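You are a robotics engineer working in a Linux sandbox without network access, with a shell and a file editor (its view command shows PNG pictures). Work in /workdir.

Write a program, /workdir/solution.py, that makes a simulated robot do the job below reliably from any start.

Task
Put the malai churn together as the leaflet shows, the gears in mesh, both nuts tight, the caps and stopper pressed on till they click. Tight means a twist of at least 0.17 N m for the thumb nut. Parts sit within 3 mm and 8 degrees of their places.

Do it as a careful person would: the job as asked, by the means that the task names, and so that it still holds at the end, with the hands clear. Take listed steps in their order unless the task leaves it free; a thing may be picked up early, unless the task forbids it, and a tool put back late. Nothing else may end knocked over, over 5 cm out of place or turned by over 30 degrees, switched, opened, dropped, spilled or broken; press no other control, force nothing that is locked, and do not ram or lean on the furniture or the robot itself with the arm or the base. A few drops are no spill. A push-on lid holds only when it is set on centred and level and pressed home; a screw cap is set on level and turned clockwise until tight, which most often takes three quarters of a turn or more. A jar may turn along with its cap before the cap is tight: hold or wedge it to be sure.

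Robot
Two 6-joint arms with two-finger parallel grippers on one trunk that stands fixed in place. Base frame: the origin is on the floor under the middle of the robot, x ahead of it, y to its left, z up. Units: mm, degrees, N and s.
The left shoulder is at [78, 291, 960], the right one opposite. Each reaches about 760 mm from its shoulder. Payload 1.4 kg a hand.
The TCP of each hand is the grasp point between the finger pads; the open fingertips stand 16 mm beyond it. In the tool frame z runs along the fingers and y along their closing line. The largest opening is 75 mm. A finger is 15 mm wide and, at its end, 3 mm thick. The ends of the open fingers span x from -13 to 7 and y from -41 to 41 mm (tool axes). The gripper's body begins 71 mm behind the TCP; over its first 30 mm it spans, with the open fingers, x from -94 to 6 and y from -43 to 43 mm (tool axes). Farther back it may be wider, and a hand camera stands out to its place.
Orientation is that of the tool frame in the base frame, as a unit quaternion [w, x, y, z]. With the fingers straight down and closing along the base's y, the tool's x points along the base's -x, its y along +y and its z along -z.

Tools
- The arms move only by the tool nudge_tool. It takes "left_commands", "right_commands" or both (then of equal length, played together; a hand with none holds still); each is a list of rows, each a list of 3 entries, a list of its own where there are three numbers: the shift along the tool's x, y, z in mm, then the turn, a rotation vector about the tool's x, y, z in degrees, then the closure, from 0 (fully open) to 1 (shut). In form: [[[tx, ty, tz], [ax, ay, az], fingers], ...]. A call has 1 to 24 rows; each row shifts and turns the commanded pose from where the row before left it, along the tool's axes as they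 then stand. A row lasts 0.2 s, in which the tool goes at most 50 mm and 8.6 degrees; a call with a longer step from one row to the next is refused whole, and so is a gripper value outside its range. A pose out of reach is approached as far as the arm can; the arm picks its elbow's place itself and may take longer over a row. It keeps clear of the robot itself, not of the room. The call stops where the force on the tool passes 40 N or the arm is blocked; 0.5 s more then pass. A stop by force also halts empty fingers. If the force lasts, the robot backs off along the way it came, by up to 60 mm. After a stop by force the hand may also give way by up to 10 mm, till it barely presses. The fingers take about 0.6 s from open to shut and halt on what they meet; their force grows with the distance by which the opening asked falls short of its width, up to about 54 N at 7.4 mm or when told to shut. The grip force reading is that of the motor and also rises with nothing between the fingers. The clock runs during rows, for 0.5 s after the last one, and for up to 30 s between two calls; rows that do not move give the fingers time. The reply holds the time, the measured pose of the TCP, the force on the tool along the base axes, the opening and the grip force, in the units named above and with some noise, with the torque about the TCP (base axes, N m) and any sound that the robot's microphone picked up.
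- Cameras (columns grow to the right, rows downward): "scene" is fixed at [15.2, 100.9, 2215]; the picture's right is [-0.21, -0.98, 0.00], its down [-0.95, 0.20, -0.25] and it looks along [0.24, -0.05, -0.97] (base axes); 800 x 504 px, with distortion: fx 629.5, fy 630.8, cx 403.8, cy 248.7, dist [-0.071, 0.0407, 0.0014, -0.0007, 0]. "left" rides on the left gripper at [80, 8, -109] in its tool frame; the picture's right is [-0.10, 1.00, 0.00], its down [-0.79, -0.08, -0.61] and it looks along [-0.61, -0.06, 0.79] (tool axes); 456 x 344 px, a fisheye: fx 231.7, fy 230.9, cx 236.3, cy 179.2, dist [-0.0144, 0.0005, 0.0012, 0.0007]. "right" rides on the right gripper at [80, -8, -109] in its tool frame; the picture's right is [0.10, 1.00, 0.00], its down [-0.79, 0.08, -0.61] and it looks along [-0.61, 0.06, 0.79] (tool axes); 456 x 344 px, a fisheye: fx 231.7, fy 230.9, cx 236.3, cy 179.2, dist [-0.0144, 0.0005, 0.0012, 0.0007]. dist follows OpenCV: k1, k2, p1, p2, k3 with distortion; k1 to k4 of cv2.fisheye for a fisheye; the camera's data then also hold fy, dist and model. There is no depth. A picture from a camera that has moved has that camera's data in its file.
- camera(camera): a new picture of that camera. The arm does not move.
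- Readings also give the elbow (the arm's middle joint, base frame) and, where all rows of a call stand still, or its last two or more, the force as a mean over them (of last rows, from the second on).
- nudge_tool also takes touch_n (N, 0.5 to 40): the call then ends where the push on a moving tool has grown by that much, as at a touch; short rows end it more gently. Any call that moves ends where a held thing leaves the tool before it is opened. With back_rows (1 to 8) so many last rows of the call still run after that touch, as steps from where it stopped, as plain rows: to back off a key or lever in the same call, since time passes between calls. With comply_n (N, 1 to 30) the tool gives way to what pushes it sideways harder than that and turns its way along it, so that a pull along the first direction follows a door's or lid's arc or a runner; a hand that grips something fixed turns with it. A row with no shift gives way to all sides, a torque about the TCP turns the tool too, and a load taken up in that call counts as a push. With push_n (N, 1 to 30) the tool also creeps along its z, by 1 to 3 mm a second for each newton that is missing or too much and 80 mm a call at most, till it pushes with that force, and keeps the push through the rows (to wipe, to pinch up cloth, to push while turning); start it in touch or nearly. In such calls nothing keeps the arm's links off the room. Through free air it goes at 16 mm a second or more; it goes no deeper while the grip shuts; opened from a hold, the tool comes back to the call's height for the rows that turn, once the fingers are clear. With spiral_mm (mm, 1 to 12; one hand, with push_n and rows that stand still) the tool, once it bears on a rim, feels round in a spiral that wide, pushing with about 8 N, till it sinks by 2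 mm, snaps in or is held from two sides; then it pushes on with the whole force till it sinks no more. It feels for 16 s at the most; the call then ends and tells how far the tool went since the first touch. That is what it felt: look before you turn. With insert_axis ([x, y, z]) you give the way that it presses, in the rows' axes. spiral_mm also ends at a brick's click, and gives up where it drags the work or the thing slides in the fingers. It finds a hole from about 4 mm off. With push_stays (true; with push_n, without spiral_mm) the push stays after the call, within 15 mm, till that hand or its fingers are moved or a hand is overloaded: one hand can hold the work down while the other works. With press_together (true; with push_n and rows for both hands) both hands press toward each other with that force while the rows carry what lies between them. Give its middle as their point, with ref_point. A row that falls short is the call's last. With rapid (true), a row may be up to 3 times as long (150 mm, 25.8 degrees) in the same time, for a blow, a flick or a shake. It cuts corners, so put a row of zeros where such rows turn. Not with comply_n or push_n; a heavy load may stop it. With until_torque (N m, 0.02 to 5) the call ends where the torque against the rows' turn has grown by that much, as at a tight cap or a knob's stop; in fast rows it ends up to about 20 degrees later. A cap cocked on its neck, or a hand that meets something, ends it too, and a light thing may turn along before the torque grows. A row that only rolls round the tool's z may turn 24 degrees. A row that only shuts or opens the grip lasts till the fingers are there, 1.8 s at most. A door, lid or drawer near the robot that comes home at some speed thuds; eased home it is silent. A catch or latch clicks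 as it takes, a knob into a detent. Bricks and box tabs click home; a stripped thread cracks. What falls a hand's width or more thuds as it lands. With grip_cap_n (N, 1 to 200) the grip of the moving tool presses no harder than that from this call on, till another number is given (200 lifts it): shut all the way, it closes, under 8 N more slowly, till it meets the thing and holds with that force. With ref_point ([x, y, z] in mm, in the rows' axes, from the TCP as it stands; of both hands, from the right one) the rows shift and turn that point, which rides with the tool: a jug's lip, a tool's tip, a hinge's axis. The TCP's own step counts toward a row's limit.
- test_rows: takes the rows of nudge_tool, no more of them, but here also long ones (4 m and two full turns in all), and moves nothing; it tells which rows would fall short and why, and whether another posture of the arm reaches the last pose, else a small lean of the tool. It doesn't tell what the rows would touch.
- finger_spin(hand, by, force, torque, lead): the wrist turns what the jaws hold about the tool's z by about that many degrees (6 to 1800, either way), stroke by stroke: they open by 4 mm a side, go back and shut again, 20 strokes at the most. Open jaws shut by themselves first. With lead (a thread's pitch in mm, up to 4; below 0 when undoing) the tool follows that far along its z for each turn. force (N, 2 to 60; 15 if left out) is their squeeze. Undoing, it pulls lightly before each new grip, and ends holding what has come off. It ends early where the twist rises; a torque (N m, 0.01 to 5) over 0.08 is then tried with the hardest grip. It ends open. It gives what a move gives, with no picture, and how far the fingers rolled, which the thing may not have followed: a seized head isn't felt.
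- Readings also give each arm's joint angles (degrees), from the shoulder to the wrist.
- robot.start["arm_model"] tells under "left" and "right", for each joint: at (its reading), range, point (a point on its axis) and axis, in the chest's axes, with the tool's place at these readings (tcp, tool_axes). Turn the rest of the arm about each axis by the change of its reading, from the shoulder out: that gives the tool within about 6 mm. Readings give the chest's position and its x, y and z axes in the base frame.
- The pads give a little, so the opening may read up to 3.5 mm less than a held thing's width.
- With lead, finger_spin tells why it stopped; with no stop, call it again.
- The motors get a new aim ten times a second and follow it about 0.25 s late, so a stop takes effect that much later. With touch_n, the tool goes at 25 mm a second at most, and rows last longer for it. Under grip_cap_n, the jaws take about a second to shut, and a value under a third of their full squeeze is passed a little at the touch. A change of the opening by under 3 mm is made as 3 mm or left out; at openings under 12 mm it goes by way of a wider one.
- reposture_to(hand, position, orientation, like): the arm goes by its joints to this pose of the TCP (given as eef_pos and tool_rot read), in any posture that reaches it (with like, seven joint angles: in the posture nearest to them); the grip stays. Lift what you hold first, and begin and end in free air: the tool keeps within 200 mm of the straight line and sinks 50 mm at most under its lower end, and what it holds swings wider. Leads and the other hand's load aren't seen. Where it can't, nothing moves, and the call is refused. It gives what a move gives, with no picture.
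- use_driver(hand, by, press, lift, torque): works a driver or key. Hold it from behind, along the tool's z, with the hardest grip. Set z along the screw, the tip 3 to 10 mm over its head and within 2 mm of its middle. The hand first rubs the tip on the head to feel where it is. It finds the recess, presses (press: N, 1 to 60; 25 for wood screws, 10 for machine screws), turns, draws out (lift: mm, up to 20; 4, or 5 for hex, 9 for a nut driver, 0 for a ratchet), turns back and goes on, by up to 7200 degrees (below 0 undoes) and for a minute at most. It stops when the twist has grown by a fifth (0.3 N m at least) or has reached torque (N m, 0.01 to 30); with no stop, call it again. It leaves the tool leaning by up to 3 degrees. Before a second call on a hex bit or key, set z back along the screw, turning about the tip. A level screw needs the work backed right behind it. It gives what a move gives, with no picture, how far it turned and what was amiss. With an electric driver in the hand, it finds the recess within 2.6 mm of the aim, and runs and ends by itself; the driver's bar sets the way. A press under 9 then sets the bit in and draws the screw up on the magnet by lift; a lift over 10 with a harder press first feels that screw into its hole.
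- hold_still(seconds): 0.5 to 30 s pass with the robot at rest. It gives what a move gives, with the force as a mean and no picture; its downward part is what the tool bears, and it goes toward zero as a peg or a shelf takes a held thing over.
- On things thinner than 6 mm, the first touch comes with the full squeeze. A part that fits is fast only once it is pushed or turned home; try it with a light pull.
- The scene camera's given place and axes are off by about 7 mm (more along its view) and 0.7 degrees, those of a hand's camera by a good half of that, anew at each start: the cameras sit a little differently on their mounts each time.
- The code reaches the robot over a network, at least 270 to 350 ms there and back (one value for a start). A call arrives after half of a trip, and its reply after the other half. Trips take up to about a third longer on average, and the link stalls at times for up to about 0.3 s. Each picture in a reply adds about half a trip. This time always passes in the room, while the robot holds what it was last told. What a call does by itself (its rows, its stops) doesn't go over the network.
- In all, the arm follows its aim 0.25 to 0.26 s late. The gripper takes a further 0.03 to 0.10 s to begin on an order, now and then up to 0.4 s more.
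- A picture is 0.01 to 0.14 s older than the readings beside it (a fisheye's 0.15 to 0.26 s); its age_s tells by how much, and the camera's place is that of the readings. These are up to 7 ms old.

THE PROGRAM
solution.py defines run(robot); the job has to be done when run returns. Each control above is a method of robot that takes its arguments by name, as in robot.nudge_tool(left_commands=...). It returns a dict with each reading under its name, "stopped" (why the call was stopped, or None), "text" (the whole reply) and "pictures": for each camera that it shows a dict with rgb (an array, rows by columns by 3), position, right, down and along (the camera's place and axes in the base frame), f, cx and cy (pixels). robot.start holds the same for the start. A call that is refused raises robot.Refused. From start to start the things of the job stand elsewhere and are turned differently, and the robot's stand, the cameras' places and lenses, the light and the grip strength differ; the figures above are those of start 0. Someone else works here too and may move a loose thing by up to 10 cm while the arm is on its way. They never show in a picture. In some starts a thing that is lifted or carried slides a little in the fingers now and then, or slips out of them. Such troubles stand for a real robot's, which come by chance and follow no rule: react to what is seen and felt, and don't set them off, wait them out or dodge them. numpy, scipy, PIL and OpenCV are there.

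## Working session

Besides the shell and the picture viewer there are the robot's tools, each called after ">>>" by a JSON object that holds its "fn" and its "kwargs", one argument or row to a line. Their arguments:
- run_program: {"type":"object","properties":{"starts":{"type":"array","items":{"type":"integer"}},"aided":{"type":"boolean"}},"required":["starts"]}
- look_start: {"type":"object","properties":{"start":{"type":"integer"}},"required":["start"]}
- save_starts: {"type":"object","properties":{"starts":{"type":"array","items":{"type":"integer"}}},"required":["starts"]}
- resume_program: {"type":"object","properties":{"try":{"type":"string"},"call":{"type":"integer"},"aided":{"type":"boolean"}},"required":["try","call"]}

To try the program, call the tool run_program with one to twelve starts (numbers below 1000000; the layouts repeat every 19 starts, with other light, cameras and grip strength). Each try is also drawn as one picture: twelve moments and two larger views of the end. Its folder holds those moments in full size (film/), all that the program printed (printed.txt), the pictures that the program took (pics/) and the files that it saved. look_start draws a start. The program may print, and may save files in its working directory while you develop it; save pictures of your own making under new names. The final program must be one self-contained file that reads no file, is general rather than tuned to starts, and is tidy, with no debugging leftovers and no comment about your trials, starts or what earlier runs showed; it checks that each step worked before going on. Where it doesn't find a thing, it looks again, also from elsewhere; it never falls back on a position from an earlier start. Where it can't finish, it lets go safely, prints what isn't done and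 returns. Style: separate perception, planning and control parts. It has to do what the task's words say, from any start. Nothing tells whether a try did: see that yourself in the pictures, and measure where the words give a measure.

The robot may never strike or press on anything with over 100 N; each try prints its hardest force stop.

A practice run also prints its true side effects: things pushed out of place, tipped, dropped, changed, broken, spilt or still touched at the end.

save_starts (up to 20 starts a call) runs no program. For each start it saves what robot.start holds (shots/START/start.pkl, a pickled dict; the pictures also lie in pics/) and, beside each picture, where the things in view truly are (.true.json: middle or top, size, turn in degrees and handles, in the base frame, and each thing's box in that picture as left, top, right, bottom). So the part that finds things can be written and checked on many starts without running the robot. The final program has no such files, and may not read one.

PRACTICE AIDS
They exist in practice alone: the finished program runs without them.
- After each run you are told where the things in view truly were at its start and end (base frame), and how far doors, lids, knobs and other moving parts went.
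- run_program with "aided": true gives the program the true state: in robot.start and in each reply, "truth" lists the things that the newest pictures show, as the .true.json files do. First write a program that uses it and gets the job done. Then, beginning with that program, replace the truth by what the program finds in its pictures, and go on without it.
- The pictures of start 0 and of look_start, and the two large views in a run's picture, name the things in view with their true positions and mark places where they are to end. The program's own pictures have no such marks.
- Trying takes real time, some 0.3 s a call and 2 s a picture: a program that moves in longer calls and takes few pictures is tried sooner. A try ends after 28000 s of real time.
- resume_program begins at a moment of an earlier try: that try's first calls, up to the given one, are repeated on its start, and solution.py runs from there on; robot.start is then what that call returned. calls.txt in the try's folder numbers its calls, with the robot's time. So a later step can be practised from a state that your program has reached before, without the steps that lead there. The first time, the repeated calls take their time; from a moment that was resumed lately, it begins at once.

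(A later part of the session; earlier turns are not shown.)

```bash
cd /workdir; cat src/g_control.py; cat dev/harness.py dev/ck.py dev/none.py
```

```text
# ======================================================================================================
# Control
# ======================================================================================================

class Trouble(Exception):
    """A step did not go as planned; the job looks again and tries anew."""


class Halted(Trouble):
    """A move ended early."""


class Friction:
    """Learns by how many degrees each joint's aim must lead it to make it move, up or down, under a given load."""

    USUAL = np.array([[0.43, 0, 0, 0], [0.34, 0.15, -0.03, 0], [0.86, 0.04, 0.02, -0.28], [1.1, 0.27, -0.08, 0],
                      [0.99, 0.38, -0.19, 0], [0.9, 0, 0, 0]])

    def __init__(self):
        self.terms = self.USUAL.copy()
        self.doubt = np.tile(np.diag(np.array([0.12, 0.015, 0.015, 0.1]) ** 2), (6, 1, 1))

    @staticmethod
    def features(way, load):
        return np.c_[way, way * np.abs(load), load, np.ones(6)]

    def lead(self, way, load):
        """The way is 1 or -1 for a joint that is to move, and 0 for one that is to rest without strain."""
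        return (self.terms * self.features(way, load)).sum(1)

    def learn(self, way, load, lead):
        misses = np.clip(lead - self.lead(way, load), -0.5, 0.5)
        for j, f in enumerate(self.features(way, load)):
            if way[j]:
                self.doubt[j, 3, 3] += 0.02 ** 2
                gain = self.doubt[j] @ f / (f @ self.doubt[j] @ f + 0.17 ** 2)
                self.terms[j] += gain * misses[j]
                self.doubt[j] -= np.outer(gain, f @ self.doubt[j])


def row_count(A, B, shift=45.0, turn=8.0):
    x = difference(B, A)
    return max(np.linalg.norm(x[:3]) / shift, np.linalg.norm(x[3:]) / turn)


class Arm:
    """One arm: its joints as read (q), its joints as last told (aim), and ways to move it in spite of friction."""

    STIFFNESS = np.radians([80.0, 80.0, 80.0, 4.7, 4.7, 4.4])  # N m a degree
    WINDUP = np.array([0.18, 0.07, 0.04, 0.13, 0.17, 0.08])  # how far a moving link trails its motor
    BREAKAWAY = np.array([1.6, 1.6, 1.2])  # about how hard a tap must be to stir each joint of the wrist
    MOST_ROWS = 150  # the aim is set anew after so many rows, whose small errors add up

    def __init__(self, rig, hand, start):
        self.rig, self.hand = rig, hand
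        self.kin = Kinematics(start["arm_model"][hand], np.round(start["chest position"], -1))
        self.friction = Friction()
        self.read(start)
        self.aim, self.closure = self.reading.copy(), 0.0
        self.q, self.way = self.reading.copy(), np.zeros(6)
        self.held, self.burden = None, 0.0
        self.white = self.cast = None
        self.home = self.station(260, 335, 1000, 10, 0)
        self.breakaway, self.rows = self.BREAKAWAY.copy(), 0
        self.mount = inv(self.kin.nominal(self.reading)) @ camera_pose(start["pictures"][hand])

    # --- readings ---

    def read(self, reply):
        """Takes the joint angles, made finer by the tool's pose, which is given with more digits."""
        q = np.array(reply[self.hand + "_joint angles"])[REAL_JOINTS]
        T = pose(reply[self.hand + "_eef_pos"], Rotation.from_quat(np.roll(reply[self.hand + "_tool_rot"], -1)).as_matrix())
        weights = 1 / np.array([0.06, 0.06, 0.06, 0.05, 0.05, 0.05])
        A = np.vstack([self.kin.jacobian(q) * weights[:, None], np.eye(6) / 0.035])
        misfit = np.concatenate([difference(T, self.kin.nominal(q)) * weights, np.zeros(6)])
        self.reading = q + np.linalg.lstsq(A, misfit, rcond=None)[0]
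        self.width = reply[self.hand + "_width"]
        self.force = np.array(reply.get(self.hand + "_mean force", reply[self.hand + "_ft_force"]))
        self.twist = reply[self.hand + "_wrist_torque"][2]

    def settle_reading(self):
        """The motors run ahead of the links by their backlash and wind-up."""
        strain = self.aim - self.reading
        self.q = self.reading - np.array([0, 0.06, 0.04, 0.12, 0.16, 0.1]) * strain
        self.q[0] -= 0.18 * math.tanh(strain[0] / 0.12)

    @property
    def T(self):
        return self.kin.fk(self.q)

    def balls(self, q):
        return np.vstack([carried(self.kin.fk(q), hand_balls(self.width)), *self.kin.link_balls(q)])

    def station(self, x, y, z, yaw, outward):
        """The posture for a pose of the tool on the arm's own side of the robot."""
        side = 1 if self.hand == "left" else -1
        return self.kin.ik(pose([x, side * y, z], rot(EZ * side * yaw) @ rot(-EY * outward) @ DOWN), 1.0)

    def strain_for(self, q, force, point=(0, 0, 0)):
        """How far the aim must lead the joints for a point of the tool to exert a force."""
        return np.degrees(self.kin.jacobian(q, point)[:3].T @ force) / 1000 / self.STIFFNESS

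    def lead(self, q, way):
        lead = self.friction.lead(way, self.kin.gravity(q))
        return lead + self.strain_for(q, EZ * self.burden, self.held.T[:3, 3]) if self.burden else lead

    # --- moves ---

    def send(self, aims, strict=False, **options):
        """Plays the aims, one a row. Unless strict, an aim may be out of reach: it often lies well beyond the arm."""
        rows, ends, last = [], [], self.aim
        for aim in aims:
            count = max(1, math.ceil(row_count(self.kin.nominal(last), self.kin.nominal(aim), 48.0, 8.3)))
            ends += [last + (aim - last) * k / count for k in range(1, count + 1)]
            last = aim
        poses = [self.kin.nominal(q) for q in [self.aim] + ends]
        for A, B in zip(poses, poses[1:]):
            step = inv(A) @ B
            rows.append([step[:3, 3].tolist(), rotvec(step[:3, :3]).tolist(), self.closure])
        self.rows += len(rows)
        for k in range(0, len(rows), 24):
            self.aim = ends[k:k + 24][-1]
            try:
                reply = self.rig.call("nudge_tool", **{self.hand + "_commands": rows[k:k + 24]}, **options)
                stopped, short = reply["stopped"], "out of reach" in reply["text"]
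                if short: log('   SHORT', reply["text"][max(0, reply["text"].index("out of reach") - 100):][:260])  #D
            except self.rig.robot.Refused as refusal:
                stopped, short = str(refusal), True
            if stopped or short:
                self.regain()
                if stopped or strict:
                    raise Halted(f"the {self.hand} arm fell short: {stopped or 'out of reach'}")
                return

    def regain(self):
        """Sets the aim anew where the arm is; after a call that ended early, it is not known for either arm."""
        self.aim = self.reading + self.lead(self.q, np.zeros(6))
        self.rows, self.rig.other(self).rows = 0, math.inf
        before = self.reading  #D
        T = self.kin.nominal(self.aim)
        orientation = np.roll(Rotation.from_matrix(T[:3, :3]).as_quat(), 1)
        try:
            self.rig.call("reposture_to", hand=self.hand, position=T[:3, 3].tolist(), orientation=orientation.tolist(),
                          like=np.insert(self.aim, 2, 0).tolist())
            log(' regained', self.reading - before)  #D
        except self.rig.robot.Refused:
            log('REFUSED')  #D
            self.settle_reading()

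    def refresh(self):
        if self.rows > self.MOST_ROWS:
            self.regain()

    def follow(self, *legs, pace=1.0, free=True, **options):
        """Moves along each leg (a list of postures), easing in and out; pace is a share of the top speed."""
        aims, way, last = [], np.zeros(6), self.q
        for leg in legs:
            leg = np.array([last, *leg])
            poses = [self.kin.nominal(q) for q in leg]
            marks = np.cumsum([0] + [row_count(A, B, 40 * pace, 7.2 * pace) + 1e-6 for A, B in zip(poses, poses[1:])])
            count = math.ceil(marks[-1] + min(4.0, 1.5 + 2 * math.sqrt(marks[-1])))
            speeds = np.minimum(np.minimum(np.arange(1, count + 1) / 2, (np.arange(count, 0, -1) / 4) ** 1.5), 1)
            stops = np.cumsum(speeds) / speeds.sum() * marks[-1]
            if aims and len(aims) + count > 22:
                self.send(aims, True, **options)
                aims = []
            for q in np.array([np.interp(stops, marks, column) for column in leg.T]).T:
                way = np.clip(way + 10 * (q - last), -1, 1)
                aims.append(q + self.lead(q, way) + self.WINDUP * way)
                last = q
        self.way = way
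        self.send(aims + aims[-1:], True, **options)
        if free and not self.held:
            moved = np.abs(leg[-1] - leg[len(leg) // 2 - 1]) > 1.5
            self.friction.learn(way * (np.abs(way) == 1) * moved, self.kin.gravity(last), self.aim - self.reading)

    def resting_aim(self):
        """An aim under which no joint creeps: the wrist slack, the other joints half strained."""
        return self.reading + self.lead(self.q, self.way * [0.55, 0.15, 0.0, 0, 0, 0])

    def relax(self):
        self.send([self.resting_aim()])

    def trim(self, point, goal, within, turn=0.0, turn_within=math.inf):
        """Taps the wrist till a point of the tool is plumb over the goal and the tool has turned by turn degrees."""
        start, blocked = self.T, 0
        for _ in range(7):
            miss, left = (goal - apply(self.T, point))[:2], turn - difference(self.T, start)[5]
            if blocked == 2 or np.linalg.norm(miss) < within and abs(left) < turn_within:
                break
            left *= abs(left) > turn_within / 2
            J = self.kin.jacobian(self.q, point)[[0, 1, 5], 3:]
            steps = np.linalg.solve(J, [*miss, left])
            way = np.sign(steps) * (np.abs(steps) * np.maximum(np.linalg.norm(J[:2], axis=0), 0.5) > 0.5 * within)
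            rest, before = self.resting_aim(), self.q
            tap = way * (self.breakaway + np.minimum(np.abs(steps), 1.5) / 0.45)
            self.send([rest + [0, 0, 0, *tap], rest + [0, 0, 0, *(way * np.abs(steps) / 2)]])
            done = (self.q - before)[3:]
            log('   trim', miss, steps, done, (self.q - before)[:3], self.breakaway)  #D
            blocked += np.abs(steps).max() > 1.1 and np.abs(done).max() < 0.15
            lack = np.clip(way * (steps - done), -0.3, 0.25 * (np.abs(steps) < 0.8))
            self.breakaway = np.clip(self.breakaway + lack, self.BREAKAWAY - 0.5, self.BREAKAWAY + 0.8)

    def drift(self, point):
        """How a point of the tool goes for each millimetre of a dip."""
        way = self.kin.jacobian(self.q, point)[:3, 1]
        return way / -way[2]

    def dip(self, depth, point=(0, 0, 0)):
        """Lowers the tool by the shoulder alone, which keeps what has been trimmed. Returns how far it sank."""
        height = apply(self.T, point)[2]
        self.way[1] = 1.0
        rest, aim = self.resting_aim(), self.resting_aim()
        aim[1] = self.reading[1] + self.lead(self.q, self.way)[1] - depth / self.kin.jacobian(self.q, point)[2, 1]
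        count = 2 + math.ceil(depth / 3)
        self.send([rest + (aim - rest) * (1 - (1 - k / count) ** 1.6) for k in range(1, count + 1)])
        return height - apply(self.T, point)[2]

    def press(self, force):
        """Presses down with a force that grows slowly, and eases off again."""
        rest = self.reading + self.lead(self.q, np.zeros(6))
        pressing = self.reading + self.lead(self.q, np.array([0, 1, 1, 0, 0, 0])) + self.strain_for(self.q, -EZ * force)
        self.send([rest + (pressing - rest) * min(k / 8, 1) for k in range(1, 10)])
        log('   press', force, self.force, self.T[:3, 3], '%.1f' % lean(self.T), self.width)  #D
        self.way = np.zeros(6)
        aim, rest = self.aim, self.resting_aim()
        self.send([aim + (rest - aim) * k / 4 for k in range(1, 5)])

    def wiggle(self, point, radius, twist):
        """Stirs a point of the tool round by the wrist and twists the tool to and fro, while the arm bears down."""
        J, rest = self.kin.jacobian(self.q, point)[[0, 1, 5], 3:], self.aim
        aims = []
        for a in np.radians(np.arange(0, 630, 45)):
            steps = np.linalg.solve(J, [radius * math.cos(a), radius * math.sin(a), twist * math.sin(a * 4 / 7)])
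            aims.append(rest + [0, 0, 0, *(steps + 1.1 * np.tanh(steps / 0.15))])
        self.send(aims + [rest])

    def wring(self, point, twist):
        """Turns the tool clockwise about a point of it, harder and harder, till that twist is felt or it has turned far.

        Returns the twist felt, and how far it turned."""
        start, felt = self.T @ pose(point), [0.0]
        for strain in np.repeat([0.1, 0.15, 0.2, 0.25, 0.3, 0.35, 0.4], 2):
            turned = -difference(self.T, start)[5]
            q = self.kin.ik(nudged(start, np.array([0, 0, 0, 0, 0, -turned - 1])) @ pose(-point), 0.0)
            dragged = level_distance(apply(self.T, point), start[:3, 3]) > 7
            if q is None or turned > 30 or dragged or np.mean(felt[-2:]) >= twist:
                break
            way = np.clip(5 * (q - self.q), -1, 1) * [1, 0.5, 0.5, 0, 0, 0] + [0, 0, 0, 0, 0, 1]
            aim = np.append(q[:5], self.reading[5] + strain / self.STIFFNESS[5]) + self.lead(q, way)
            self.send([(aim + self.aim) / 2, aim, aim, aim])
            felt.append(self.twist)
            log('   wring %.2f turned %.1f felt %.2f' % (strain, turned, self.twist), self.width, apply(self.T, point) - start[:3, 3])  #D
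        return np.convolve(felt, [0.5, 0.5]).max(), -difference(self.T, start)[5]

    def open_to(self, width):
        self.closure = float(np.clip(1 - width / OPEN, 0, 1))
        self.send([self.aim])

    def shut(self, force=200):
        self.closure = 1.0
        self.send([self.aim], grip_cap_n=force)

    def grips(self, width):
        """Whether the fingers are shut on something that wide."""
        return self.closure == 1.0 and width - min(4.5, 0.5 * width) < self.width < width + 2.5

    def look(self):
        picture, other = self.rig.call("camera", camera=self.hand)["pictures"][self.hand], self.rig.other(self)
        return View(picture, self, other.balls(other.q))


class Rig:
    """The robot: both arms, kept up to date from each reply."""

    def __init__(self, robot):
        self.robot, self.clicks = robot, 0
        self.arms = [Arm(self, hand, robot.start) for hand in HANDS]

    def other(self, arm):
        return self.arms[1 - self.arms.index(arm)]

    def call(self, name, **arguments):
        reply = getattr(self.robot, name)(**arguments)
        self.clicks += any(sound in str(reply.get("heard")) for sound in ("snap", "click"))
        if name != "camera":
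            if "heard" in reply["text"] or reply["stopped"]: log('   !!', reply["stopped"], reply.get("heard"))  #D
            for arm in self.arms:
                arm.read(reply)
                arm.settle_reading()
        return reply


class Mover:
    """Moves the arms along free ways; only one of them is away from its resting place at a time."""

    def __init__(self, rig, world):
        self.rig, self.world = rig, world

    def travel(self, arm, q, **options):
        if q is None:
            raise Trouble(f"that is out of the {arm.hand} arm's reach")
        if q is not arm.home:
            self.park(self.rig.other(arm))
        planner = Planner(self.world, arm)
        legs = planner.route(arm.q, q, **options) or planner.detour(arm.q, q)
        if legs is None:
            raise Trouble(f"there is no free way for the {arm.hand} arm")
        arm.refresh()
        arm.follow(*legs)

    def travel_to(self, arm, T, **options):
        self.travel(arm, arm.kin.ik(T, 0.0), **options)

    def park(self, arm):
        if np.abs(arm.q - arm.home).max() > 4:
            self.travel(arm, arm.home)

    def glide(self, arm, T, pace=0.5, free=True, **options):
        leg = Planner(self.world, arm).straight(arm.T, T)
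        if leg is None:
            raise Trouble(f"the {arm.hand} arm cannot go straight on")
        arm.follow(leg, pace=pace, free=free, **options)

    def rise(self, arm, by):
        leg = Planner(self.world, arm).raised(arm.q, arm.T[2, 3] + by)
        if leg:
            arm.follow(leg, pace=0.5, free=False)

    def lower(self, arm, T):
        """Goes down to T in stages, so that the force stays low if the part sticks."""
        for _ in range(8):
            above = arm.T[2, 3] - T[2, 3]
            self.glide(arm, shifted(T, EZ * max(0.0, above - 24)), 0.3, False)
            sank = above - (arm.T[2, 3] - T[2, 3])
            log(' lower %.1f %.1f' % (above, sank), arm.force)  #D
            if above <= 24 or sank < 12:
                break


# ---- dev harness ----
import pickle, time, traceback, os, sys
cv2.setNumThreads(1)
np.set_printoptions(precision=2, suppress=True, linewidth=170)
CALLS, LOOKS, NOTES, TAG = [], [], [], [None]
LOGF = open('log.txt', 'w')
TROUBLES, T0, OVER = [], time.time(), []
class Enough(BaseException): pass
def log(*a):
    print(f'[{len(CALLS)} {time.process_time():.0f}s]', *a, *([f'wall {time.time() - T0:.0f}'] if a[0] == '=====' else []), file=LOGF, flush=True)
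    if a[0] == '=====': TROUBLES.append(0)
    if a[0] in ('TROUBLE', 'RESTAGE'): TROUBLES.append(TROUBLES.pop() + (1 if a[0] == 'TROUBLE' else 0.5) if TROUBLES else 1)
    if (TROUBLES and TROUBLES[-1] >= 5 or len(CALLS) > 2300) and not OVER: OVER.append(1); raise Enough()
class Logged:
    def __init__(s, robot): s.robot = robot; s.start = robot.start; s.Refused = robot.Refused; s.truth = {}; s.note(robot.start)
    def note(s, r):
        seen = {}
        for t in r.get('truth') or []: seen.setdefault(t['name'], []).append(t)
        s.truth.update(seen)
    def __getattr__(s, name):
        def f(**kw):
            r = getattr(s.robot, name)(**kw); s.note(r)
            k = {a: b for a, b in r.items() if a != 'pictures' and (a != 'text' or r['stopped'] or 'heard' in b or name not in ('nudge_tool', 'camera'))}
            k['pictures'] = {c: {a: b for a, b in p.items() if a != 'rgb'} for c, p in (r.get('pictures') or {}).items()}
            CALLS.append((name, kw, k)); return r
        return f
_look = Arm.look
def look(self):
    v = _look(self); v.call = len(CALLS); v.index = len(LOOKS)
    LOOKS.append(dict(call=len(CALLS), hand=self.hand, q=v.q, width=v.width, strangers=v.strangers[v.strangers[:, 3] > 8].astype(np.float32), tag=TAG[0], by=sys._getframe(1).f_code.co_name, held=self.held and (self.held.body.name, self.held.T.copy()), white=self.white, errors=self.kin.errors.copy(), mount=self.mount.copy(), strain=self.aim - self.reading))
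    return v
Arm.look = look
_learn = Friction.learn
def learn(self, way, load, lead):
    NOTES.append(('friction', id(self), way.copy(), load.copy(), lead.copy(), self.lead(way, load))); _learn(self, way, load, lead)
Friction.learn = learn
SENDS = []
_send = Arm.send
def send(self, aims, *a, **o):
    rec = dict(hand=self.hand, by=sys._getframe(1).f_code.co_name, call=len(CALLS), aim0=self.aim.copy(), r0=self.reading.copy(), q0=self.q.copy(), aims=np.array(aims), way=self.way.copy(),
               held=self.held.body.name if self.held else None, burden=self.burden, terms=self.friction.terms.copy(), goal=sys._getframe(1).f_locals.get('last'), load=self.kin.gravity(self.q))
    try: return _send(self, aims, *a, **o)
    finally: rec.update(r1=self.reading.copy(), q1=self.q.copy(), load1=self.kin.gravity(self.q), force=self.force.copy()); SENDS.append(rec)
Arm.send = send
AB = {'churn pot':'pot','churn spindle':'spindle','churn paddle':'paddle','paddle spacer':'spacer','churn lid':'lid','brass bush':'bush','small gear':'gear','thrust ring':'ring','crank gear':'crank','axle cap':'axle cap','spindle cap':'spindle cap','filler stopper':'stopper','thumb nut':'nut'}
ROBOT = [None]
def truth(part):
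    ts = [t for k, v in ROBOT[0].truth.items() if AB.get(k) == part.name for t in v]
    if not ts: return ''
    t = min(ts, key=lambda t: np.linalg.norm(part.middle - t['centre']))
    return 'TRUE %s yaw %d tilt %d err %s' % (t['centre'], t['yaw'], t.get('tilt', 0), (part.middle - t['centre']).round(1))
def ck(job):
    save_ck(job, f'ck_{len(CALLS)}.pkl'); return f'ck_{len(CALLS)} rss {resource.getrusage(0).ru_maxrss // 1024}'
import resource
_run = run
HIT = set()
def _line(code, n):
    if code.co_filename == run.__code__.co_filename: HIT.add((code.co_qualname, n))
    return sys.monitoring.DISABLE
def run(robot):
    try: sys.monitoring.use_tool_id(3, 'cov'); sys.monitoring.register_callback(3, sys.monitoring.events.LINE, _line); sys.monitoring.set_events(3, sys.monitoring.events.LINE)
    except Exception as e: print('no cov', e)
    lg = ROBOT[0] = Logged(robot)
    try: _run(lg)
    except Enough: print('ENOUGH', len(CALLS))
    except Exception: TROUBLES.clear(); log(traceback.format_exc()); print(traceback.format_exc()[-150:])
    finally:
        pickle.dump(HIT, open('cov.pkl', 'wb'))
        st = {a: b for a, b in robot.start.items() if a != 'pictures'}
        st['pictures'] = {c: {a: b for a, b in p.items() if a != 'rgb'} for c, p in (robot.start.get('pictures') or {}).items()}
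        pickle.dump(dict(start=st, calls=CALLS, looks=LOOKS, notes=NOTES, sends=SENDS), open('log.pkl', 'wb'))
# ---- checkpoints ----
import pickle, zlib, io, os, glob
def picture_file(d, v):
    fs = sorted((f for f in glob.glob(getattr(v, 'folder', d) + '/pics/*.png') if not f.split('/')[-1].startswith('000')), key=lambda f: int(f.split('/')[-1].split('_')[0]))
    v.folder = getattr(v, 'folder', d); return fs[v.index]
def _named():
    d = {('S', k): v for k, v in SOLIDS.items()}; d.update({('S', 'SLAB'): SLAB, ('S', 'BOARD'): BOARD, ('S', 'LEAFLET'): LEAFLET})
    d.update({('P', k): v for k, v in enumerate(LEAFLET_STEPS)})
    d.update({('C', k): v for k, v in globals().items() if isinstance(v, type) and v.__module__ == Body.__module__})
    return d
def _new(c): return c.__new__(c)
def save_ck(obj, path):
    ids = {id(v): k for k, v in _named().items()}; ids[id(_new)] = ('F', '_new')
    class P(pickle.Pickler):
        def persistent_id(s, o):
            if type(o).__name__ in ('Logged', 'FakeRobot'): return ('R', 0)
            return ids.get(id(o))
        def reducer_override(s, o):
            if id(type(o)) in ids and not isinstance(o, (type, Exception)):
                st = dict(o.__dict__)
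                if isinstance(o, View): st['light'] = None
                return _new, (type(o),), st
            return NotImplemented
    f = io.BytesIO(); P(f).dump(obj); open(path, 'wb').write(zlib.compress(f.getvalue(), 1))
def load_ck(path, robot=None):
    d = _named(); d[('R', 0)] = robot; made = []
    def new(c): o = c.__new__(c); made.append(o); return o
    d[('F', '_new')] = new
    class U(pickle.Unpickler):
        def persistent_load(s, k): return d[tuple(k)]
    obj = U(io.BytesIO(zlib.decompress(open(path, 'rb').read()))).load()
    for o in made:
        if isinstance(o, View): o.rgb = cv2.imread(picture_file(os.path.dirname(path), o))[..., ::-1].copy(); o.light = cv2.GaussianBlur(LINEAR[o.rgb], (0, 0), 0.6)
    return obj
```

```bash
cd /workdir; sed -n 1,370p src/h_job.py
```

```text
# ======================================================================================================
# The job: finding things
# ======================================================================================================

class Scout:
    """Looks round with the hand cameras, and keeps the world up to date."""

    STATIONS = [(300, 310, 965, 0, -8), (370, 330, 960, 40, 5), (300, 320, 965, 90, -5), (400, 300, 960, -25, 15),
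                (330, 170, 965, -20, -6), (400, 130, 965, -85, 5), (270, 90, 975, -50, 10), (290, 250, 965, -100, -12)]

    def __init__(self, mover):
        self.mover, self.world, self.arms, self.album = mover, mover.world, mover.rig.arms, []

    def survey(self):
        """Pictures of the whole table, from well above all that stands on it; each further survey is from other places."""
        views, spread = [], np.array([25, 25, 0, 15, 4]) * bool(self.album)
        for arm in self.arms:
            self.mover.park(arm)
        for arm in self.arms:
            arm.refresh()
            for q in itertools.starmap(arm.station, self.STATIONS + spread * self.world.chance.uniform(-1, 1, (8, 5))):
                if q is not None:
                    arm.follow([q])
                    views.append(arm.look().past_cargo())
            arm.follow([arm.home])
        return views

    def find_mounts(self):
        """Finds how the cameras sit on the hands, from the fingers in their pictures."""
        for arm in self.arms:
            arm.follow([arm.home])
        for arm in self.arms:
            arm.follow([arm.station(330, 300, 960, 0, 10)])
            views = []
            for width in (20, 48, OPEN):
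                arm.open_to(width)
                views.append(arm.look())
            arm.mount, borne = find_mount(views, arm.mount)
            log('mount', borne)  #D
            arm.follow([arm.home])
            if borne < 0.4:
                raise Trouble(f"the {arm.hand} camera does not show the fingers")

    def get_bearings(self):
        """Finds the arms' errors, the boards, the table's edges, the leaflet and the pot. Returns the pot."""
        world = self.world
        self.album = views = self.survey()
        own = {arm: [view for view in views if view.arm is arm] for arm in self.arms}
        for arm in self.arms:
            arm.cast = colour_cast(own[arm])
        boards = [find_board(own[arm], side) for arm, side in zip(self.arms, (1, -1))]
        calibrate(self.arms, views, boards, boards, (25, 18, 12, 8, 5, 3, 3, 2, 2))
        borne = min(support(board, views) for board in boards)
        for arm in self.arms:
            arm.white = table_colour(own[arm], boards)
        score, pot = find_pot(views, (180, -300), (700, 300))
        if borne < 0.35 or score < 0.3:
            raise Trouble("the boards and the pot are not to be seen")
        world.boards, world.parts = boards, [pot]
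        world.front, world.wall = find_table_edges(views, boards)
        world.fixtures.append(find_leaflet(views, boards))
        log('bearings %.2f %.2f' % (borne, score), truth(pot), world.front, world.wall)  #D
        return pot

    def spot_spindle(self, views):
        score, spindle, holder = find_spindle(views, self.world.boards)
        log('spindle %.2f' % score, truth(spindle))  #D
        if score > 0.3:
            self.world.parts += [body for body in (spindle, holder) if not self.world.named(body.name)]

    def take_stock(self):
        """Finds the parts in the first pictures; one that is missed now is sought when its turn comes."""
        views = self.album
        self.spot_spindle(views)
        for name in KINDS:
            with contextlib.suppress(Trouble):
                self.search(name, views)

    def look_at(self, point, size):
        """Pictures of all within size of a point, from three sides."""
        arm = min(self.arms, key=lambda arm: level_distance(point, arm.kin.foot))
        outward, views = heading(point - arm.kin.foot), []
        for swerve in (55, 0, -55) if arm.q[5] < 0 else (-55, 0, 55):
            q = Planner(self.world, arm).viewpoint(point, size, outward + swerve)
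            if q is not None:
                self.mover.travel(arm, q)
                views.append(arm.look())
        if len(self.album) < 60 and views:
            self.album = self.album + views
            calibrate(self.arms, self.album, self.world.boards, self.world.boards, (3, 2))
        return views

    def wanting(self, name):
        """How many of the named parts are still to be found."""
        return sum(place.name == name for place in LEAFLET_STEPS) - len(self.world.named(name))

    def examine(self, name, spot):
        """Looks closely at a spot where the named part may be, and notes what is there."""
        views = self.look_at(spot, SOLIDS[name].radius + 5)
        names = next((pair for pair in LOOKALIKES if name in pair), [name])
        score, part = strongest(recognise(other, spot, views, self.world) for other in names) if views else (0, None)
        log('examine', name, spot[:2], '%.2f' % score, part and (part.name, 'tilt %.0f' % tilt(part.T), bool(part.flat), truth(part)), [int(np.linalg.norm(v.T[:3, 3] - spot)) for v in views])  #D
        enough = max(0.25, 0.33 - 0.035 * self.world.setbacks) if part and part.name == name else 0.33
        if score > enough and all(np.linalg.norm(part.middle - other.middle) > 14 for other in self.world.parts):
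            self.world.parts.append(part)

    def search(self, name, views, tries=3, by_colour=True):
        """Examines what may be the named part in the views, till there are as many as the leaflet shows."""
        tried, tries = [], tries + self.wanting(name)
        while self.wanting(name) > 0 and len(tried) < tries:
            spots = sightings(views, self.world, name if by_colour else None)
            spot = next((spot for spot in spots if all(level_distance(spot, old) > 20 for old in tried)), None)
            if spot is None:
                break
            tried.append(spot)
            self.examine(name, centred(spot, nearest(views, spot, 4), name) if by_colour else spot)

    def find_again(self, part, nearby=False):
        """Seeks a part round about where it was and on that very spot, there first if it is thought to be nearby."""
        self.world.parts.remove(part)
        spot = np.array([*part.middle[:2], BOARD_TOP + 5])
        wanting = self.wanting(part.name)
        if part.name == "spindle":
            return
        ways = [lambda: self.search(part.name, self.look_at(spot, 110), 1), lambda: self.examine(part.name, spot)]
        for way in ways[::-1] if nearby else ways:
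            if self.wanting(part.name) == wanting:
                way()

    def find_anywhere(self, name):
        """Seeks a part on the whole table: from high up, then by outline alone, then from nearer."""
        views = self.survey()
        if name == "spindle":
            self.spot_spindle(views)
            return
        self.search(name, views)
        self.search(name, views, by_colour=False)
        for board, x, y in itertools.product(self.world.boards, (-110, 110), (-100, 100)):
            if self.wanting(name) > 0:
                self.search(name, self.look_at(apply(board.T, [x, y, 15]), 110), 1)

    def inspect(self, churn):
        """Fits the churn anew to pictures of it from three sides."""
        churn.views = []
        if not any([churn.see(view) for view in self.look_at(apply(churn["pot"].T, EZ * RIM), 50)]):
            self.find_churn(churn)

    def find_churn(self, churn):
        middle = churn["pot"].middle[:2]
        score, found = find_pot(self.survey(), middle - 200, middle + 200, churn["lid"] is not None)
        log('FOUND CHURN %.2f' % score, truth(found))  #D
        if score > 0.25:
            churn.relocate(found)


# ======================================================================================================
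# The job: handling things
# ======================================================================================================

class Missing(Trouble):
    """A part is not where it was thought to be."""

    def __init__(self, part):
        super().__init__(f"the {part.name} is not where it was")
        self.part = part


class Misfit(Trouble):
    """A part does not go into its place."""


class Handler:
    """Takes parts and puts them down, watching all the while."""

    def __init__(self, mover):
        self.mover, self.world = mover, mover.world

    def confirm(self, part, view):
        """Fits a part that is about to be taken to a picture from just above it."""
        before, others = part.T, self.world.near(part)
        spread = [3, 3, 0.3, 0.3, 0.3, 5] if part.flat else [3, 3, 0.5, 1.5, 1.5, 2]
        stayed, moved = part.at(before), part.at(before)
        slide(moved, [view], others, lattice(7))
        rated = [(fit(twin, [view], information(spread) + spin_lock(part), others),
                  likeness(twin, [view], []) if part.name in KINDS else 0.33, twin) for twin in (stayed, moved)]
        borne, alike, twin = max(rated, key=lambda rating: rating[0] + rating[1] / 2)
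        log('confirm', part.name, 'borne %.2f alike %.2f' % (borne, alike), difference(twin.T, before), truth(twin))  #D
        if max(borne, alike) < 0.45 and (min(borne, alike / 2) < 0.12 or borne + alike < 0.55):
            raise Missing(part)
        part.T = twin.T

    def watch(self, arm):
        """Checks the part in the hand and how it sits there. Returns the picture."""
        if not arm.grips(arm.held.grip.width):
            raise Trouble(f"the {arm.held.body.name} has slipped")
        view = arm.look()
        see_held(view)
        return view.past_cargo()

    def come_down(self, arm, point, goal, slack):
        """Brings a point of the tool, which is a little over the goal, down to within slack of it."""
        high = lambda: apply(arm.T, point)[2] - goal[2]
        arm.relax()
        arm.trim(point, goal - arm.drift(point) * max(high() - slack / 2, 0), 1.0)
        for attempt in range(3):
            if high() <= slack or arm.dip(high() - slack / 2 + 0.4 * attempt, point) < 0.1 and attempt:
                break

    def pick(self, arm, part, grip):
        mover, T = self.mover, part.T @ grip.T
        mover.travel_to(arm, backed(T, 30))
        arm.open_to(grip.width + 12)
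        self.confirm(part, arm.look())
        T, point = part.T @ grip.T, apply(inv(grip.T), grip.pinch)
        mover.glide(arm, shifted(T, EZ * 4))
        log(' at', difference(arm.T, T), 'lean %.0f' % lean(T), arm.hand, arm.q.round())  #D
        self.come_down(arm, point, apply(T, point), grip.slack)
        guess = inv(arm.T) @ part.T
        arm.shut()
        log(' closed', difference(arm.T, T), arm.width, grip.width)  #D
        if not arm.grips(grip.width):
            arm.open_to(grip.width + 12)
            self.withdraw(arm)
            raise Missing(part)
        arm.held = Held(part, grip, shifted(guess, -EY * apply(guess, grip.pinch)[1]))
        if see_taken(arm.look()) < 0.25 and part.solid.radius > 30:
            self.let_go(arm, 12)
            self.withdraw(arm)
            raise Missing(part)
        arm.burden = WEIGHTS.get(part.name, 0.0)
        mover.rise(arm, 35)

    def let_go(self, arm, gap=8.0):
        held, arm.burden = arm.held, 0.0
        arm.relax()
        held.body.T, arm.held = arm.T @ held.T, None
        arm.open_to(held.grip.width + gap)

    def withdraw(self, arm):
        """Draws the open hand back; where one finger is under the part, it does so level at first."""
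        if abs(arm.T[2, 1]) > 0.45:
            self.mover.glide(arm, shifted(arm.T, 24 * unit(arm.T[:3, 2] * [-1, -1, 0]) + EZ), 0.2, False)
        self.mover.glide(arm, backed(arm.T, 30), 0.3, False)

    def put_down(self, arm, T):
        """Puts the part in the hand down at the pose T, or as near to that as its place in the hand allows."""
        mover, held = self.mover, arm.held
        high = lambda tool: held.body_at(tool).bottom - held.body.at(T).bottom
        tool = T @ held.grip.T
        mover.travel_to(arm, backed(tool, 30), cruise=TABLE + 25 if held.body.name == "pot" else CRUISE)
        self.watch(arm)
        if Planner(self.world, arm).rate(T @ inv(held.T), 8 * EZ, 2.0) is not None:
            tool = T @ inv(held.T)
        mover.glide(arm, shifted(tool, EZ * (8 - high(tool))), free=False)
        arm.burden = 0.0
        mover.glide(arm, shifted(tool, EZ * (-1 - high(tool))), 0.3, False)
        for _ in range(3):
            above = high(arm.T)
            log(' put high %.1f' % above, difference(arm.T @ held.T, T), 'lean %.0f' % lean(arm.T), arm.force)  #D
            if above < 1.0 or arm.dip(above + 1) < 0.3 and above < 3:
                break
        self.let_go(arm, 12 if held.body.name == "pot" else 8)
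        self.withdraw(arm)

    def drag(self, arm, part, start, end):
        """Sets the shut fingertips on a part's top, and draws it along the ground."""
        thought = part.middle
        self.mover.travel_to(arm, backed(start, 30))
        arm.open_to(0)
        self.confirm(part, arm.look())
        start = shifted(start, part.middle - thought)
        self.mover.glide(arm, shifted(start, EZ * 4))
        self.come_down(arm, TIPS, apply(start, TIPS), 0.5)
        touch = apply(arm.T, TIPS)
        high = touch[2] - apply(start, TIPS)[2]
        log(' drag from', touch - apply(start, TIPS), arm.force)  #D
        if high < 3.5:
            self.mover.glide(arm, shifted(end, high * EZ), 0.15, False, push_n=4)
            part.T = shifted(part.T, (apply(arm.T, TIPS) - touch) * [1, 1, 0])
            log(' drag to', apply(arm.T, TIPS) - apply(end, TIPS), arm.force, truth(part))  #D
        self.mover.rise(arm, 30)
        arm.regain()
        self.world.setbacks += 1

    def unload(self, arm):
        """Empties the hand after a mishap. Tells whether the part was still in it."""
        held = arm.held
        arm.shut()
        if arm.grips(held.grip.width):
            self.mover.rise(arm, 30)
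            self.put_down(arm, held.origin)
            return True
        self.let_go(arm)
        self.mover.rise(arm, 40)
        return False


class Fitter:
    """Fits parts to the churn."""

    def __init__(self, handler, scout, churn):
        self.handler, self.scout, self.churn = handler, scout, churn
        self.mover, self.world, self.rig = handler.mover, handler.world, handler.mover.rig
        self.unsure = set()

    def approach(self, arm, place, yaw):
        """Brings the part over its place, and makes sure that the churn is still there."""
        for _ in range(3):
            self.mover.travel_to(arm, self.churn.hover(place, yaw) @ inv(arm.held.T))
            if self.churn.see(self.handler.watch(arm)):
                return
            self.scout.find_churn(self.churn)
        raise Trouble("the churn is not to be seen")

    def aim_at(self, arm, place, k, yaw):
        """Hovers over a mouth, and trims till the part is in line with it."""
        churn, within = self.churn, place.mouths[k][2] * (1 if place.mouths[k] is place.mouths[-1] else 1.5)
        turn_within = math.inf if place.yaws is ANY_YAW else 0.5 if place.name == "lid" else 2.0
        self.mover.glide(arm, churn.mouth(place, k, yaw, 6) @ inv(arm.held.T), free=False)
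        arm.relax()
        for attempt in range(5):
            churn.see(self.handler.watch(arm))
            point, mouth, now = arm.held.T[:3, 3], churn.mouth(place, k, yaw), arm.T @ arm.held.T
            goal, turn = mouth[:3, 3] - arm.drift(point) * (now[2, 3] - mouth[2, 3]), difference(mouth, now)[5]
            log(' hover gap %.1f' % (now[2, 3] - mouth[2, 3]), 'miss', (goal - now[:3, 3])[:2], 'turn', difference(mouth, now)[3:])  #D
            if level_distance(goal, now[:3, 3]) < within and abs(turn) < turn_within or attempt == 4:
                break
            arm.trim(point, goal, 0.7 * within, turn, 0.8 * turn_within)

    def enter(self, arm, place, k, yaw):
        """Gets the part started into or onto a mouth. Tells whether that worked."""
        self.aim_at(arm, place, k, yaw)
        point, mouth = arm.held.T[:3, 3], self.churn.mouth(place, k, yaw)
        depth = lambda: mouth[2, 3] - apply(arm.T, point)[2]
        enough = min(5.0, mouth[2, 3] - self.churn.seat(place, yaw, place.drop)[2, 3] - 2.5)
        for more in (2, 4, 7, 10):
            arm.dip(enough + more - depth(), point)
            log(' dip to %.1f of %.1f' % (depth(), enough), arm.force)  #D
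            if depth() >= enough:
                return True
        arm.look()  #D
        for radius in (1.0, 2.0):
            arm.wiggle(point, radius, radius * (1 if place.name == "lid" else 7))
            log(' wiggled to %.1f of %.1f' % (depth(), enough), arm.force)  #D
            if depth() >= enough:
                return True
        return place.home == "click" and depth() > 1.5

    def press_home(self, arm, high, clicks):
        """Presses harder and harder till a click is heard or, if none is due, till the part is down."""
        for force in (8, 14, 20, 26):
            if self.rig.clicks > clicks if clicks is not None else force > 14 and high() < 1.5:
                break
            arm.press(force)
            log(' PRESSED %.1f' % high(), arm.force)  #D

    def insert(self, arm, place, yaw):
        """Takes the part from over its place down to its seat. Tells whether it got there."""
        seat, clicks = lambda above=0.0: self.churn.seat(place, yaw, place.drop + above), self.rig.clicks
        high = lambda: (arm.T @ arm.held.T)[2, 3] - seat()[2, 3]
        if not all(self.enter(arm, place, k, yaw) for k in range(len(place.mouths))):
            return self.rig.clicks > clicks
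        for attempt in range(3):
            if high() > 2.5:
                self.mover.lower(arm, seat(-2) @ inv(arm.held.T))
            log(' DOWN', difference(arm.T @ arm.held.T, seat()), arm.force)  #D
            if high() < 3.5 or place.pressed or attempt == 2:
                break
            arm.look()  #D
            arm.wiggle(arm.held.T[:3, 3], 1.0, 2 if place.name == "lid" else 14)
```

```bash
cd /workdir; sed -n 371,700p src/h_job.py
```

```text
        if place.pressed:
            self.press_home(arm, high, clicks if place.home == "click" else None)
        return self.rig.clicks > clicks or high() < (6 if place.home == "click" else 3.5)

    def mount(self, arm, part, grip, place, yaw):
        """Takes a part to its place, lets it go there and has a look at it."""
        churn, clicks = self.churn, self.rig.clicks
        self.handler.pick(arm, part, grip)
        for _ in range(3):
            self.approach(arm, place, yaw)
            if self.insert(arm, place, yaw):
                break
            arm.look()  #D
            churn.views = churn.views[:1] if part.name == "lid" else []
            self.mover.rise(arm, churn.hover(place, yaw)[2, 3] - (arm.T @ arm.held.T)[2, 3])
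        else:
            raise Misfit(f"the {part.name} does not go into its place")
        self.handler.let_go(arm)
        part.T = churn.seat(place, yaw, place.drop if place.home == "screw" else 0.0)
        churn.add(part, place)
        self.unsure.add(part)
        self.mover.rise(arm, churn.hover(place, yaw)[2, 3] - part.T[2, 3] - 5)
        view = arm.look()
        in_sight = churn.see(view)
        seated, raised, _ = churn.check(part, place, [view])
        if self.rig.clicks > clicks if place.home == "click" else in_sight and seated > max(0.28, raised - 0.1):
            self.unsure.remove(part)
        if part.name == "crank":
            churn.refit(part, [view], information([0.3, 0.3, 0.3, 0.3, 0.3, 4]), reaches=(4, 3, 2, 2))
        log('PLACED', part.name, 'UNSURE' * (part in self.unsure), truth(part))  #D

    def find_astray(self, part, place):
        """Looks closely at a part in its place. Returns it as it lies if it is not down on its seat."""
        seated, raised, twin = self.churn.check(part, place, self.scout.look_at(part.middle, part.solid.radius + 5))
        if max(seated, raised) < 0.15 and part.middle[2] > TABLE + RIM:
            self.churn.remove(place)
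            raise Missing(part)
        x = difference(twin.T, part.T)
        if place.home == "screw" and tilt(twin.T) < 6 and twin.T[2, 3] < self.churn.seat(place, 0, place.drop + 3.5)[2, 3]:
            return None
        return twin if raised > max(0.3, seated + 0.08) and (x[2] > 2.5 or np.linalg.norm(x[3:]) > 6) else None

    def reclaim(self, place):
        """Looks whether a lost part has fallen into its place. Tells whether it has."""
        yaw = self.churn.yaws(place)[0]
        part = Body(place.name, SOLIDS[place.name], self.churn.seat(place, yaw, place.drop * (place.home == "screw")))
        views = self.scout.look_at(part.middle, part.solid.radius + 5)
        seated, raised, twin = self.churn.check(part, place, views)
        score, body = strongest([(seated, part), (raised, twin)])
        found = score > 0.3 and (place.name not in KINDS or likeness(body, views, self.churn.parts) > 0.4)
        if found:
            self.world.parts.append(part)
            self.churn.add(part, place)
            self.unsure.add(part)
        return found

    def push(self, part, place):
        """Presses on a part's top with the fingertips, astride the spindle if that runs through it. Tells whether it clicked."""
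        plan = strongest((*placing, arm) for arm in self.rig.arms
                         for placing in placings(self.world, arm, part, self.churn, place))
        if plan is None:
            raise Trouble(f"neither arm can press the {part.name} home")
        _, grip, yaw, arm = plan
        clicks, R = self.rig.clicks, (self.churn.seat(place, yaw) @ grip.T)[:3, :3]
        top = lambda above: apply(part.T, EZ * (part.solid.high[2] - 1 + above))
        self.mover.travel_to(arm, pose(top(45) - R @ TIPS, R))
        arm.open_to(13 * (place.home == "push"))
        self.churn.see(arm.look())
        self.mover.glide(arm, pose(top(12) - R @ TIPS, R))
        self.handler.come_down(arm, TIPS, top(0), 1.0)
        for force in (14, 22, 30):
            if self.rig.clicks == clicks:
                arm.press(force)
        self.mover.rise(arm, 45)
        log('PUSHED', self.rig.clicks > clicks, truth(part))  #D
        return self.rig.clicks > clicks

    def make_sure(self, part, place):
        """Presses a doubtful part home if it is one for that, and takes it off the churn's list if it still is not."""
        astray = self.find_astray(part, place)
        if place.pressed and (tilt(astray.T) < 8 if astray else place.home == "click"):
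            astray = None if self.push(part, place) else self.find_astray(part, place)
        self.unsure.remove(part)
        if astray:
            self.churn.remove(place)
            part.T, part.flat = astray.T, False
            raise Trouble(f"the {part.name} is not down in its place")

    def finish(self, place):
        part = self.churn.filled[place]
        if part in self.unsure:
            self.make_sure(part, place)
        if place.home == "screw":
            self.screw(part, place)

    def take_nut(self, arm, nut, skip, force):
        """Winds the open hand back round a nut on its stud, and grips it. Returns the postures that turn it from there."""
        self.churn.see(arm.look())
        point = apply(nut.T, NUT_PINCH)
        stroke = Planner(self.world, arm, NUT_OPENING, [nut]).stroke(point)
        if len(stroke) < 5:
            raise Trouble("there is no room to turn the nut")
        now = int(np.argmin([abs(q[5] - arm.q[5]) for q in stroke]))
        first = min(skip, len(stroke) - 5)
        arm.follow(stroke[first:now + 1][::-1] or stroke[now:first + 1], free=False)
        self.handler.come_down(arm, PAD, point, 1.5)
        arm.shut(force)
        log(' shut', apply(arm.T, PAD) - point, arm.width, truth(nut))  #D
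        if not arm.grips(UPRIGHT_GRIPS["nut"][0].width):
            arm.open_to(NUT_OPENING)
            self.unsure.add(nut)
            raise Trouble("the nut is not where it was on its stud")
        return stroke[first + 1:]

    def run_down(self, arm, stroke, high, idle):
        """Turns a nut lightly, piece by piece, and notes the twist in idle. Returns how far, and whether it met its seat."""
        start, before = apply(arm.T, PAD), arm.q[5]
        piece, most_drift = (11, 6.0) if high else (4, 4.5)
        for k in range(0, len(stroke), piece):
            try:
                arm.follow(stroke[k:k + piece], free=False)
            except Halted:
                return arm.q[5] - before, True
            drift = level_distance(apply(arm.T, PAD), start)
            log('  turned j6 %.0f drift %.1f twist %.2f' % (arm.q[5], drift, arm.twist), arm.width)  #D
            if drift > most_drift or len(idle) > 3 and arm.twist > np.median(idle) + 0.08:
                return arm.q[5] - before, True
            idle.append(arm.twist)
        return arm.q[5] - before, False

    def screw(self, nut, place):
        """Runs a nut down its stud, stroke by stroke, and tightens it."""
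        churn, mover = self.churn, self.mover
        strokes = [(arm, Planner(self.world, arm, NUT_OPENING, [nut]).stroke(apply(nut.T, NUT_PINCH))) for arm in self.rig.arms[::-1]]
        arm, stroke = max(strokes, key=lambda option: min(len(option[1]), 14))
        if not stroke:
            raise Trouble("neither arm can turn the nut")
        nearest_posture = min(stroke, key=lambda q: abs(q[5] - arm.q[5]))
        mover.travel_to(arm, shifted(arm.kin.fk(nearest_posture), 24 * EZ))
        arm.open_to(NUT_OPENING)
        if not churn.see(arm.look()):
            raise Missing(churn["pot"])
        height, idle, seated = (nut.T[2, 3] - churn.seat(place, 0)[2, 3]), [], False
        while height > -4:
            if seated:
                self.take_nut(arm, nut, 6, 200)
                rest, before = np.median(idle or [0.12]), apply(arm.T, PAD)
                twist, turned = arm.wring(PAD, rest + 1.5 * TIGHT)
                churn.follow_nut(arm.look(), before, apply(arm.T, PAD), turned)
                tight, seated = twist >= rest + 1.25 * TIGHT, twist >= rest + 0.5 * TIGHT
                log('WRUNG %.2f over %.2f, turned %.0f, height %.1f' % (twist, rest, turned, height))  #D
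            else:
                stroke = self.take_nut(arm, nut, 0, 15)
                (turned, seated), tight = self.run_down(arm, stroke, height > 1.8, idle), False
            arm.relax()
            arm.open_to(NUT_OPENING)
            arm.refresh()
            height -= max(turned, 60) / 360 * PITCH
            nut.T = churn.seat(place, 0, 0.0 if tight else max(height, 0.0))
            if tight:
                break
        mover.rise(arm, 35)
        churn.see(arm.look())
        log('SCREWED', tight, truth(nut))  #D
        if not tight:
            self.unsure.add(nut)
            raise Trouble("the nut does not come tight")


# ======================================================================================================
# The job: the leaflet's steps
# ======================================================================================================

MISHAPS = Trouble, ValueError  # the latter comes from a fit that has too little to go on


class Job:
    def __init__(self, robot):
        self.rig, self.world = Rig(robot), World()
        self.mover = Mover(self.rig, self.world)
        self.scout, self.handler = Scout(self.mover), Handler(self.mover)
        self.churn = self.fitter = self.doubtful = None
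        self.misfit, self.pot_moves = False, 0

    def begin(self):
        """Finds what is on the table. Tells whether that worked."""
        for _ in range(3):
            try:
                self.scout.find_mounts()
                self.churn = Churn(self.scout.get_bearings())
                self.fitter = Fitter(self.handler, self.scout, self.churn)
                self.scout.take_stock()
                return True
            except MISHAPS as trouble:
                print("While looking round:", trouble)
        return False

    def arms_for(self, part):
        return sorted(self.rig.arms, key=lambda arm: level_distance(part.middle, arm.kin.foot))

    def bring_pot(self):
        """Moves the empty pot within easy reach of both arms, if it is not."""
        pot = self.churn["pot"]
        plan = plan_pot(self.world, self.rig.arms, pot)
        log('POT', pot.T[:3, 3], plan and (plan[1].hand, plan[3][:3, 3]))  #D
        if plan:
            _, arm, grip, T = plan
            self.pot_moves += 1
            self.handler.pick(arm, pot, grip)
            self.handler.put_down(arm, T)
            self.churn.views = []
            if not self.churn.see(arm.look()):
                raise Missing(pot)

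    def restage(self, parts, place):
        """Puts one of the parts down anew, so that it can be taken to its place. Tells whether there was a way to."""
        takers = ((arm, [grip for _, grip, _ in placings(self.world, arm, parts[0], self.churn, place)])
                  for arm in self.arms_for(parts[0]))
        taker, grips = next(((arm, grips) for arm, grips in takers if grips), (None, None))
        if taker is None:
            raise Trouble(f"neither arm reaches the {place.name}'s place")
        ways = [(plan_upright, 0.0), (plan_upright, 1.5), (plan_sideways, 0.0), (plan_askew, 0.5), (plan_upright, 3.0),
                (plan_sideways, 2.5), (plan_askew, 2.5)]
        for (planning, graze), part in itertools.product(ways, parts):
            for arm in self.arms_for(part):
                plans = planning(self.world, arm, part, taker, graze)
                if plans:
                    _, grip, T = handiest(plans, self.world, taker, part, list(dict.fromkeys(grips)))
                    log('RESTAGE', part.name, 'tilt %.0f -> %.0f' % (tilt(part.T), tilt(T)), 'score %.1f' % plans[0][0], T[:3, 3], 'cost %.1f graze %.1f' % (grip.cost, graze))  #D
                    self.handler.pick(arm, part, grip)
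                    self.handler.put_down(arm, T)
                    self.scout.find_again(part, True)
                    return True
        return False

    def draw_out(self, part):
        """Drags a part that no grip gets at to where one does."""
        for arm in self.arms_for(part):
            plan = plan_drag(self.world, arm, part)
            if plan:
                log('RESTAGE by dragging', part.name, plan[0], (plan[2] - plan[1])[:3, 3], 'lean %.0f' % lean(plan[1]))  #D
                self.handler.drag(arm, part, *plan[1:])
                self.scout.find_again(part, True)
                return
        self.doubtful = part
        raise Trouble(f"there is no way to take the {part.name} to its place")

    def advance(self, place):
        """Does the next thing toward filling a place."""
        parts = [part for part in self.world.named(place.name) if part not in self.churn.parts]
        if not parts:
            if not self.fitter.reclaim(place):
                self.world.setbacks += 1
                self.scout.find_anywhere(place.name)
            return
        parts.sort(key=lambda part: tilt(part.T))
        for part in parts:
            for arm in self.arms_for(part):
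                plan = plan_mount(self.world, arm, part, self.churn, place)
                if plan:
                    log('MOUNT', arm.hand, 'score %.1f lean %.0f' % (plan[0], lean(plan[1].T)))  #D
                    self.fitter.mount(arm, part, plan[1], place, plan[2])
                    return
        if not self.restage(parts, place):
            self.draw_out(parts[0])

    def recover(self):
        """Empties the hands after a mishap, and finds again what is in doubt."""
        nearby = False
        for arm in self.rig.arms:
            if arm.held:
                self.doubtful = arm.held.body
                nearby = self.handler.unload(arm)
        part, self.doubtful = self.doubtful, None
        if part is self.churn["pot"]:
            self.scout.find_churn(self.churn)
        elif part in self.world.parts:
            self.scout.find_again(part, nearby)
        if self.misfit:
            self.misfit = False
            self.scout.inspect(self.churn)

    def do(self, place):
        """Fills a place. Tells whether that worked."""
        log('=====', place.name, ck(self))  #D
        self.world.setbacks = 0
        for _ in range(12):
            try:
                self.recover()
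                if not self.churn.filled and self.pot_moves < 3:
                    self.bring_pot()
                if place not in self.churn.filled:
                    self.advance(place)
                if place in self.churn.filled:
                    self.fitter.finish(place)
                    return True
            except MISHAPS as trouble:
                if not isinstance(trouble, Trouble): log('EXCEPTION', traceback.format_exc())  #D
                self.world.setbacks += 1
                self.misfit |= isinstance(trouble, Misfit)
                if isinstance(trouble, Missing):
                    self.doubtful = trouble.part
                log('TROUBLE', trouble, ck(self))  #D
        return False

    def leave(self):
        """Puts down what is still held, and takes the hands clear."""
        for arm, _ in itertools.product(self.rig.arms, range(3)):
            try:
                if arm.held:
                    self.handler.unload(arm)
                self.mover.park(arm)
            except MISHAPS as trouble:
                print("While leaving:", trouble)


def run(robot):
    job, steps = Job(robot), list(LEAFLET_STEPS)
    try:
        if job.begin():
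            while steps and job.do(steps[0]):
                steps.pop(0)
    finally:
        job.leave()
        print("Not fitted: " + ", ".join(place.name for place in steps) if steps else "The churn is put together.")
```

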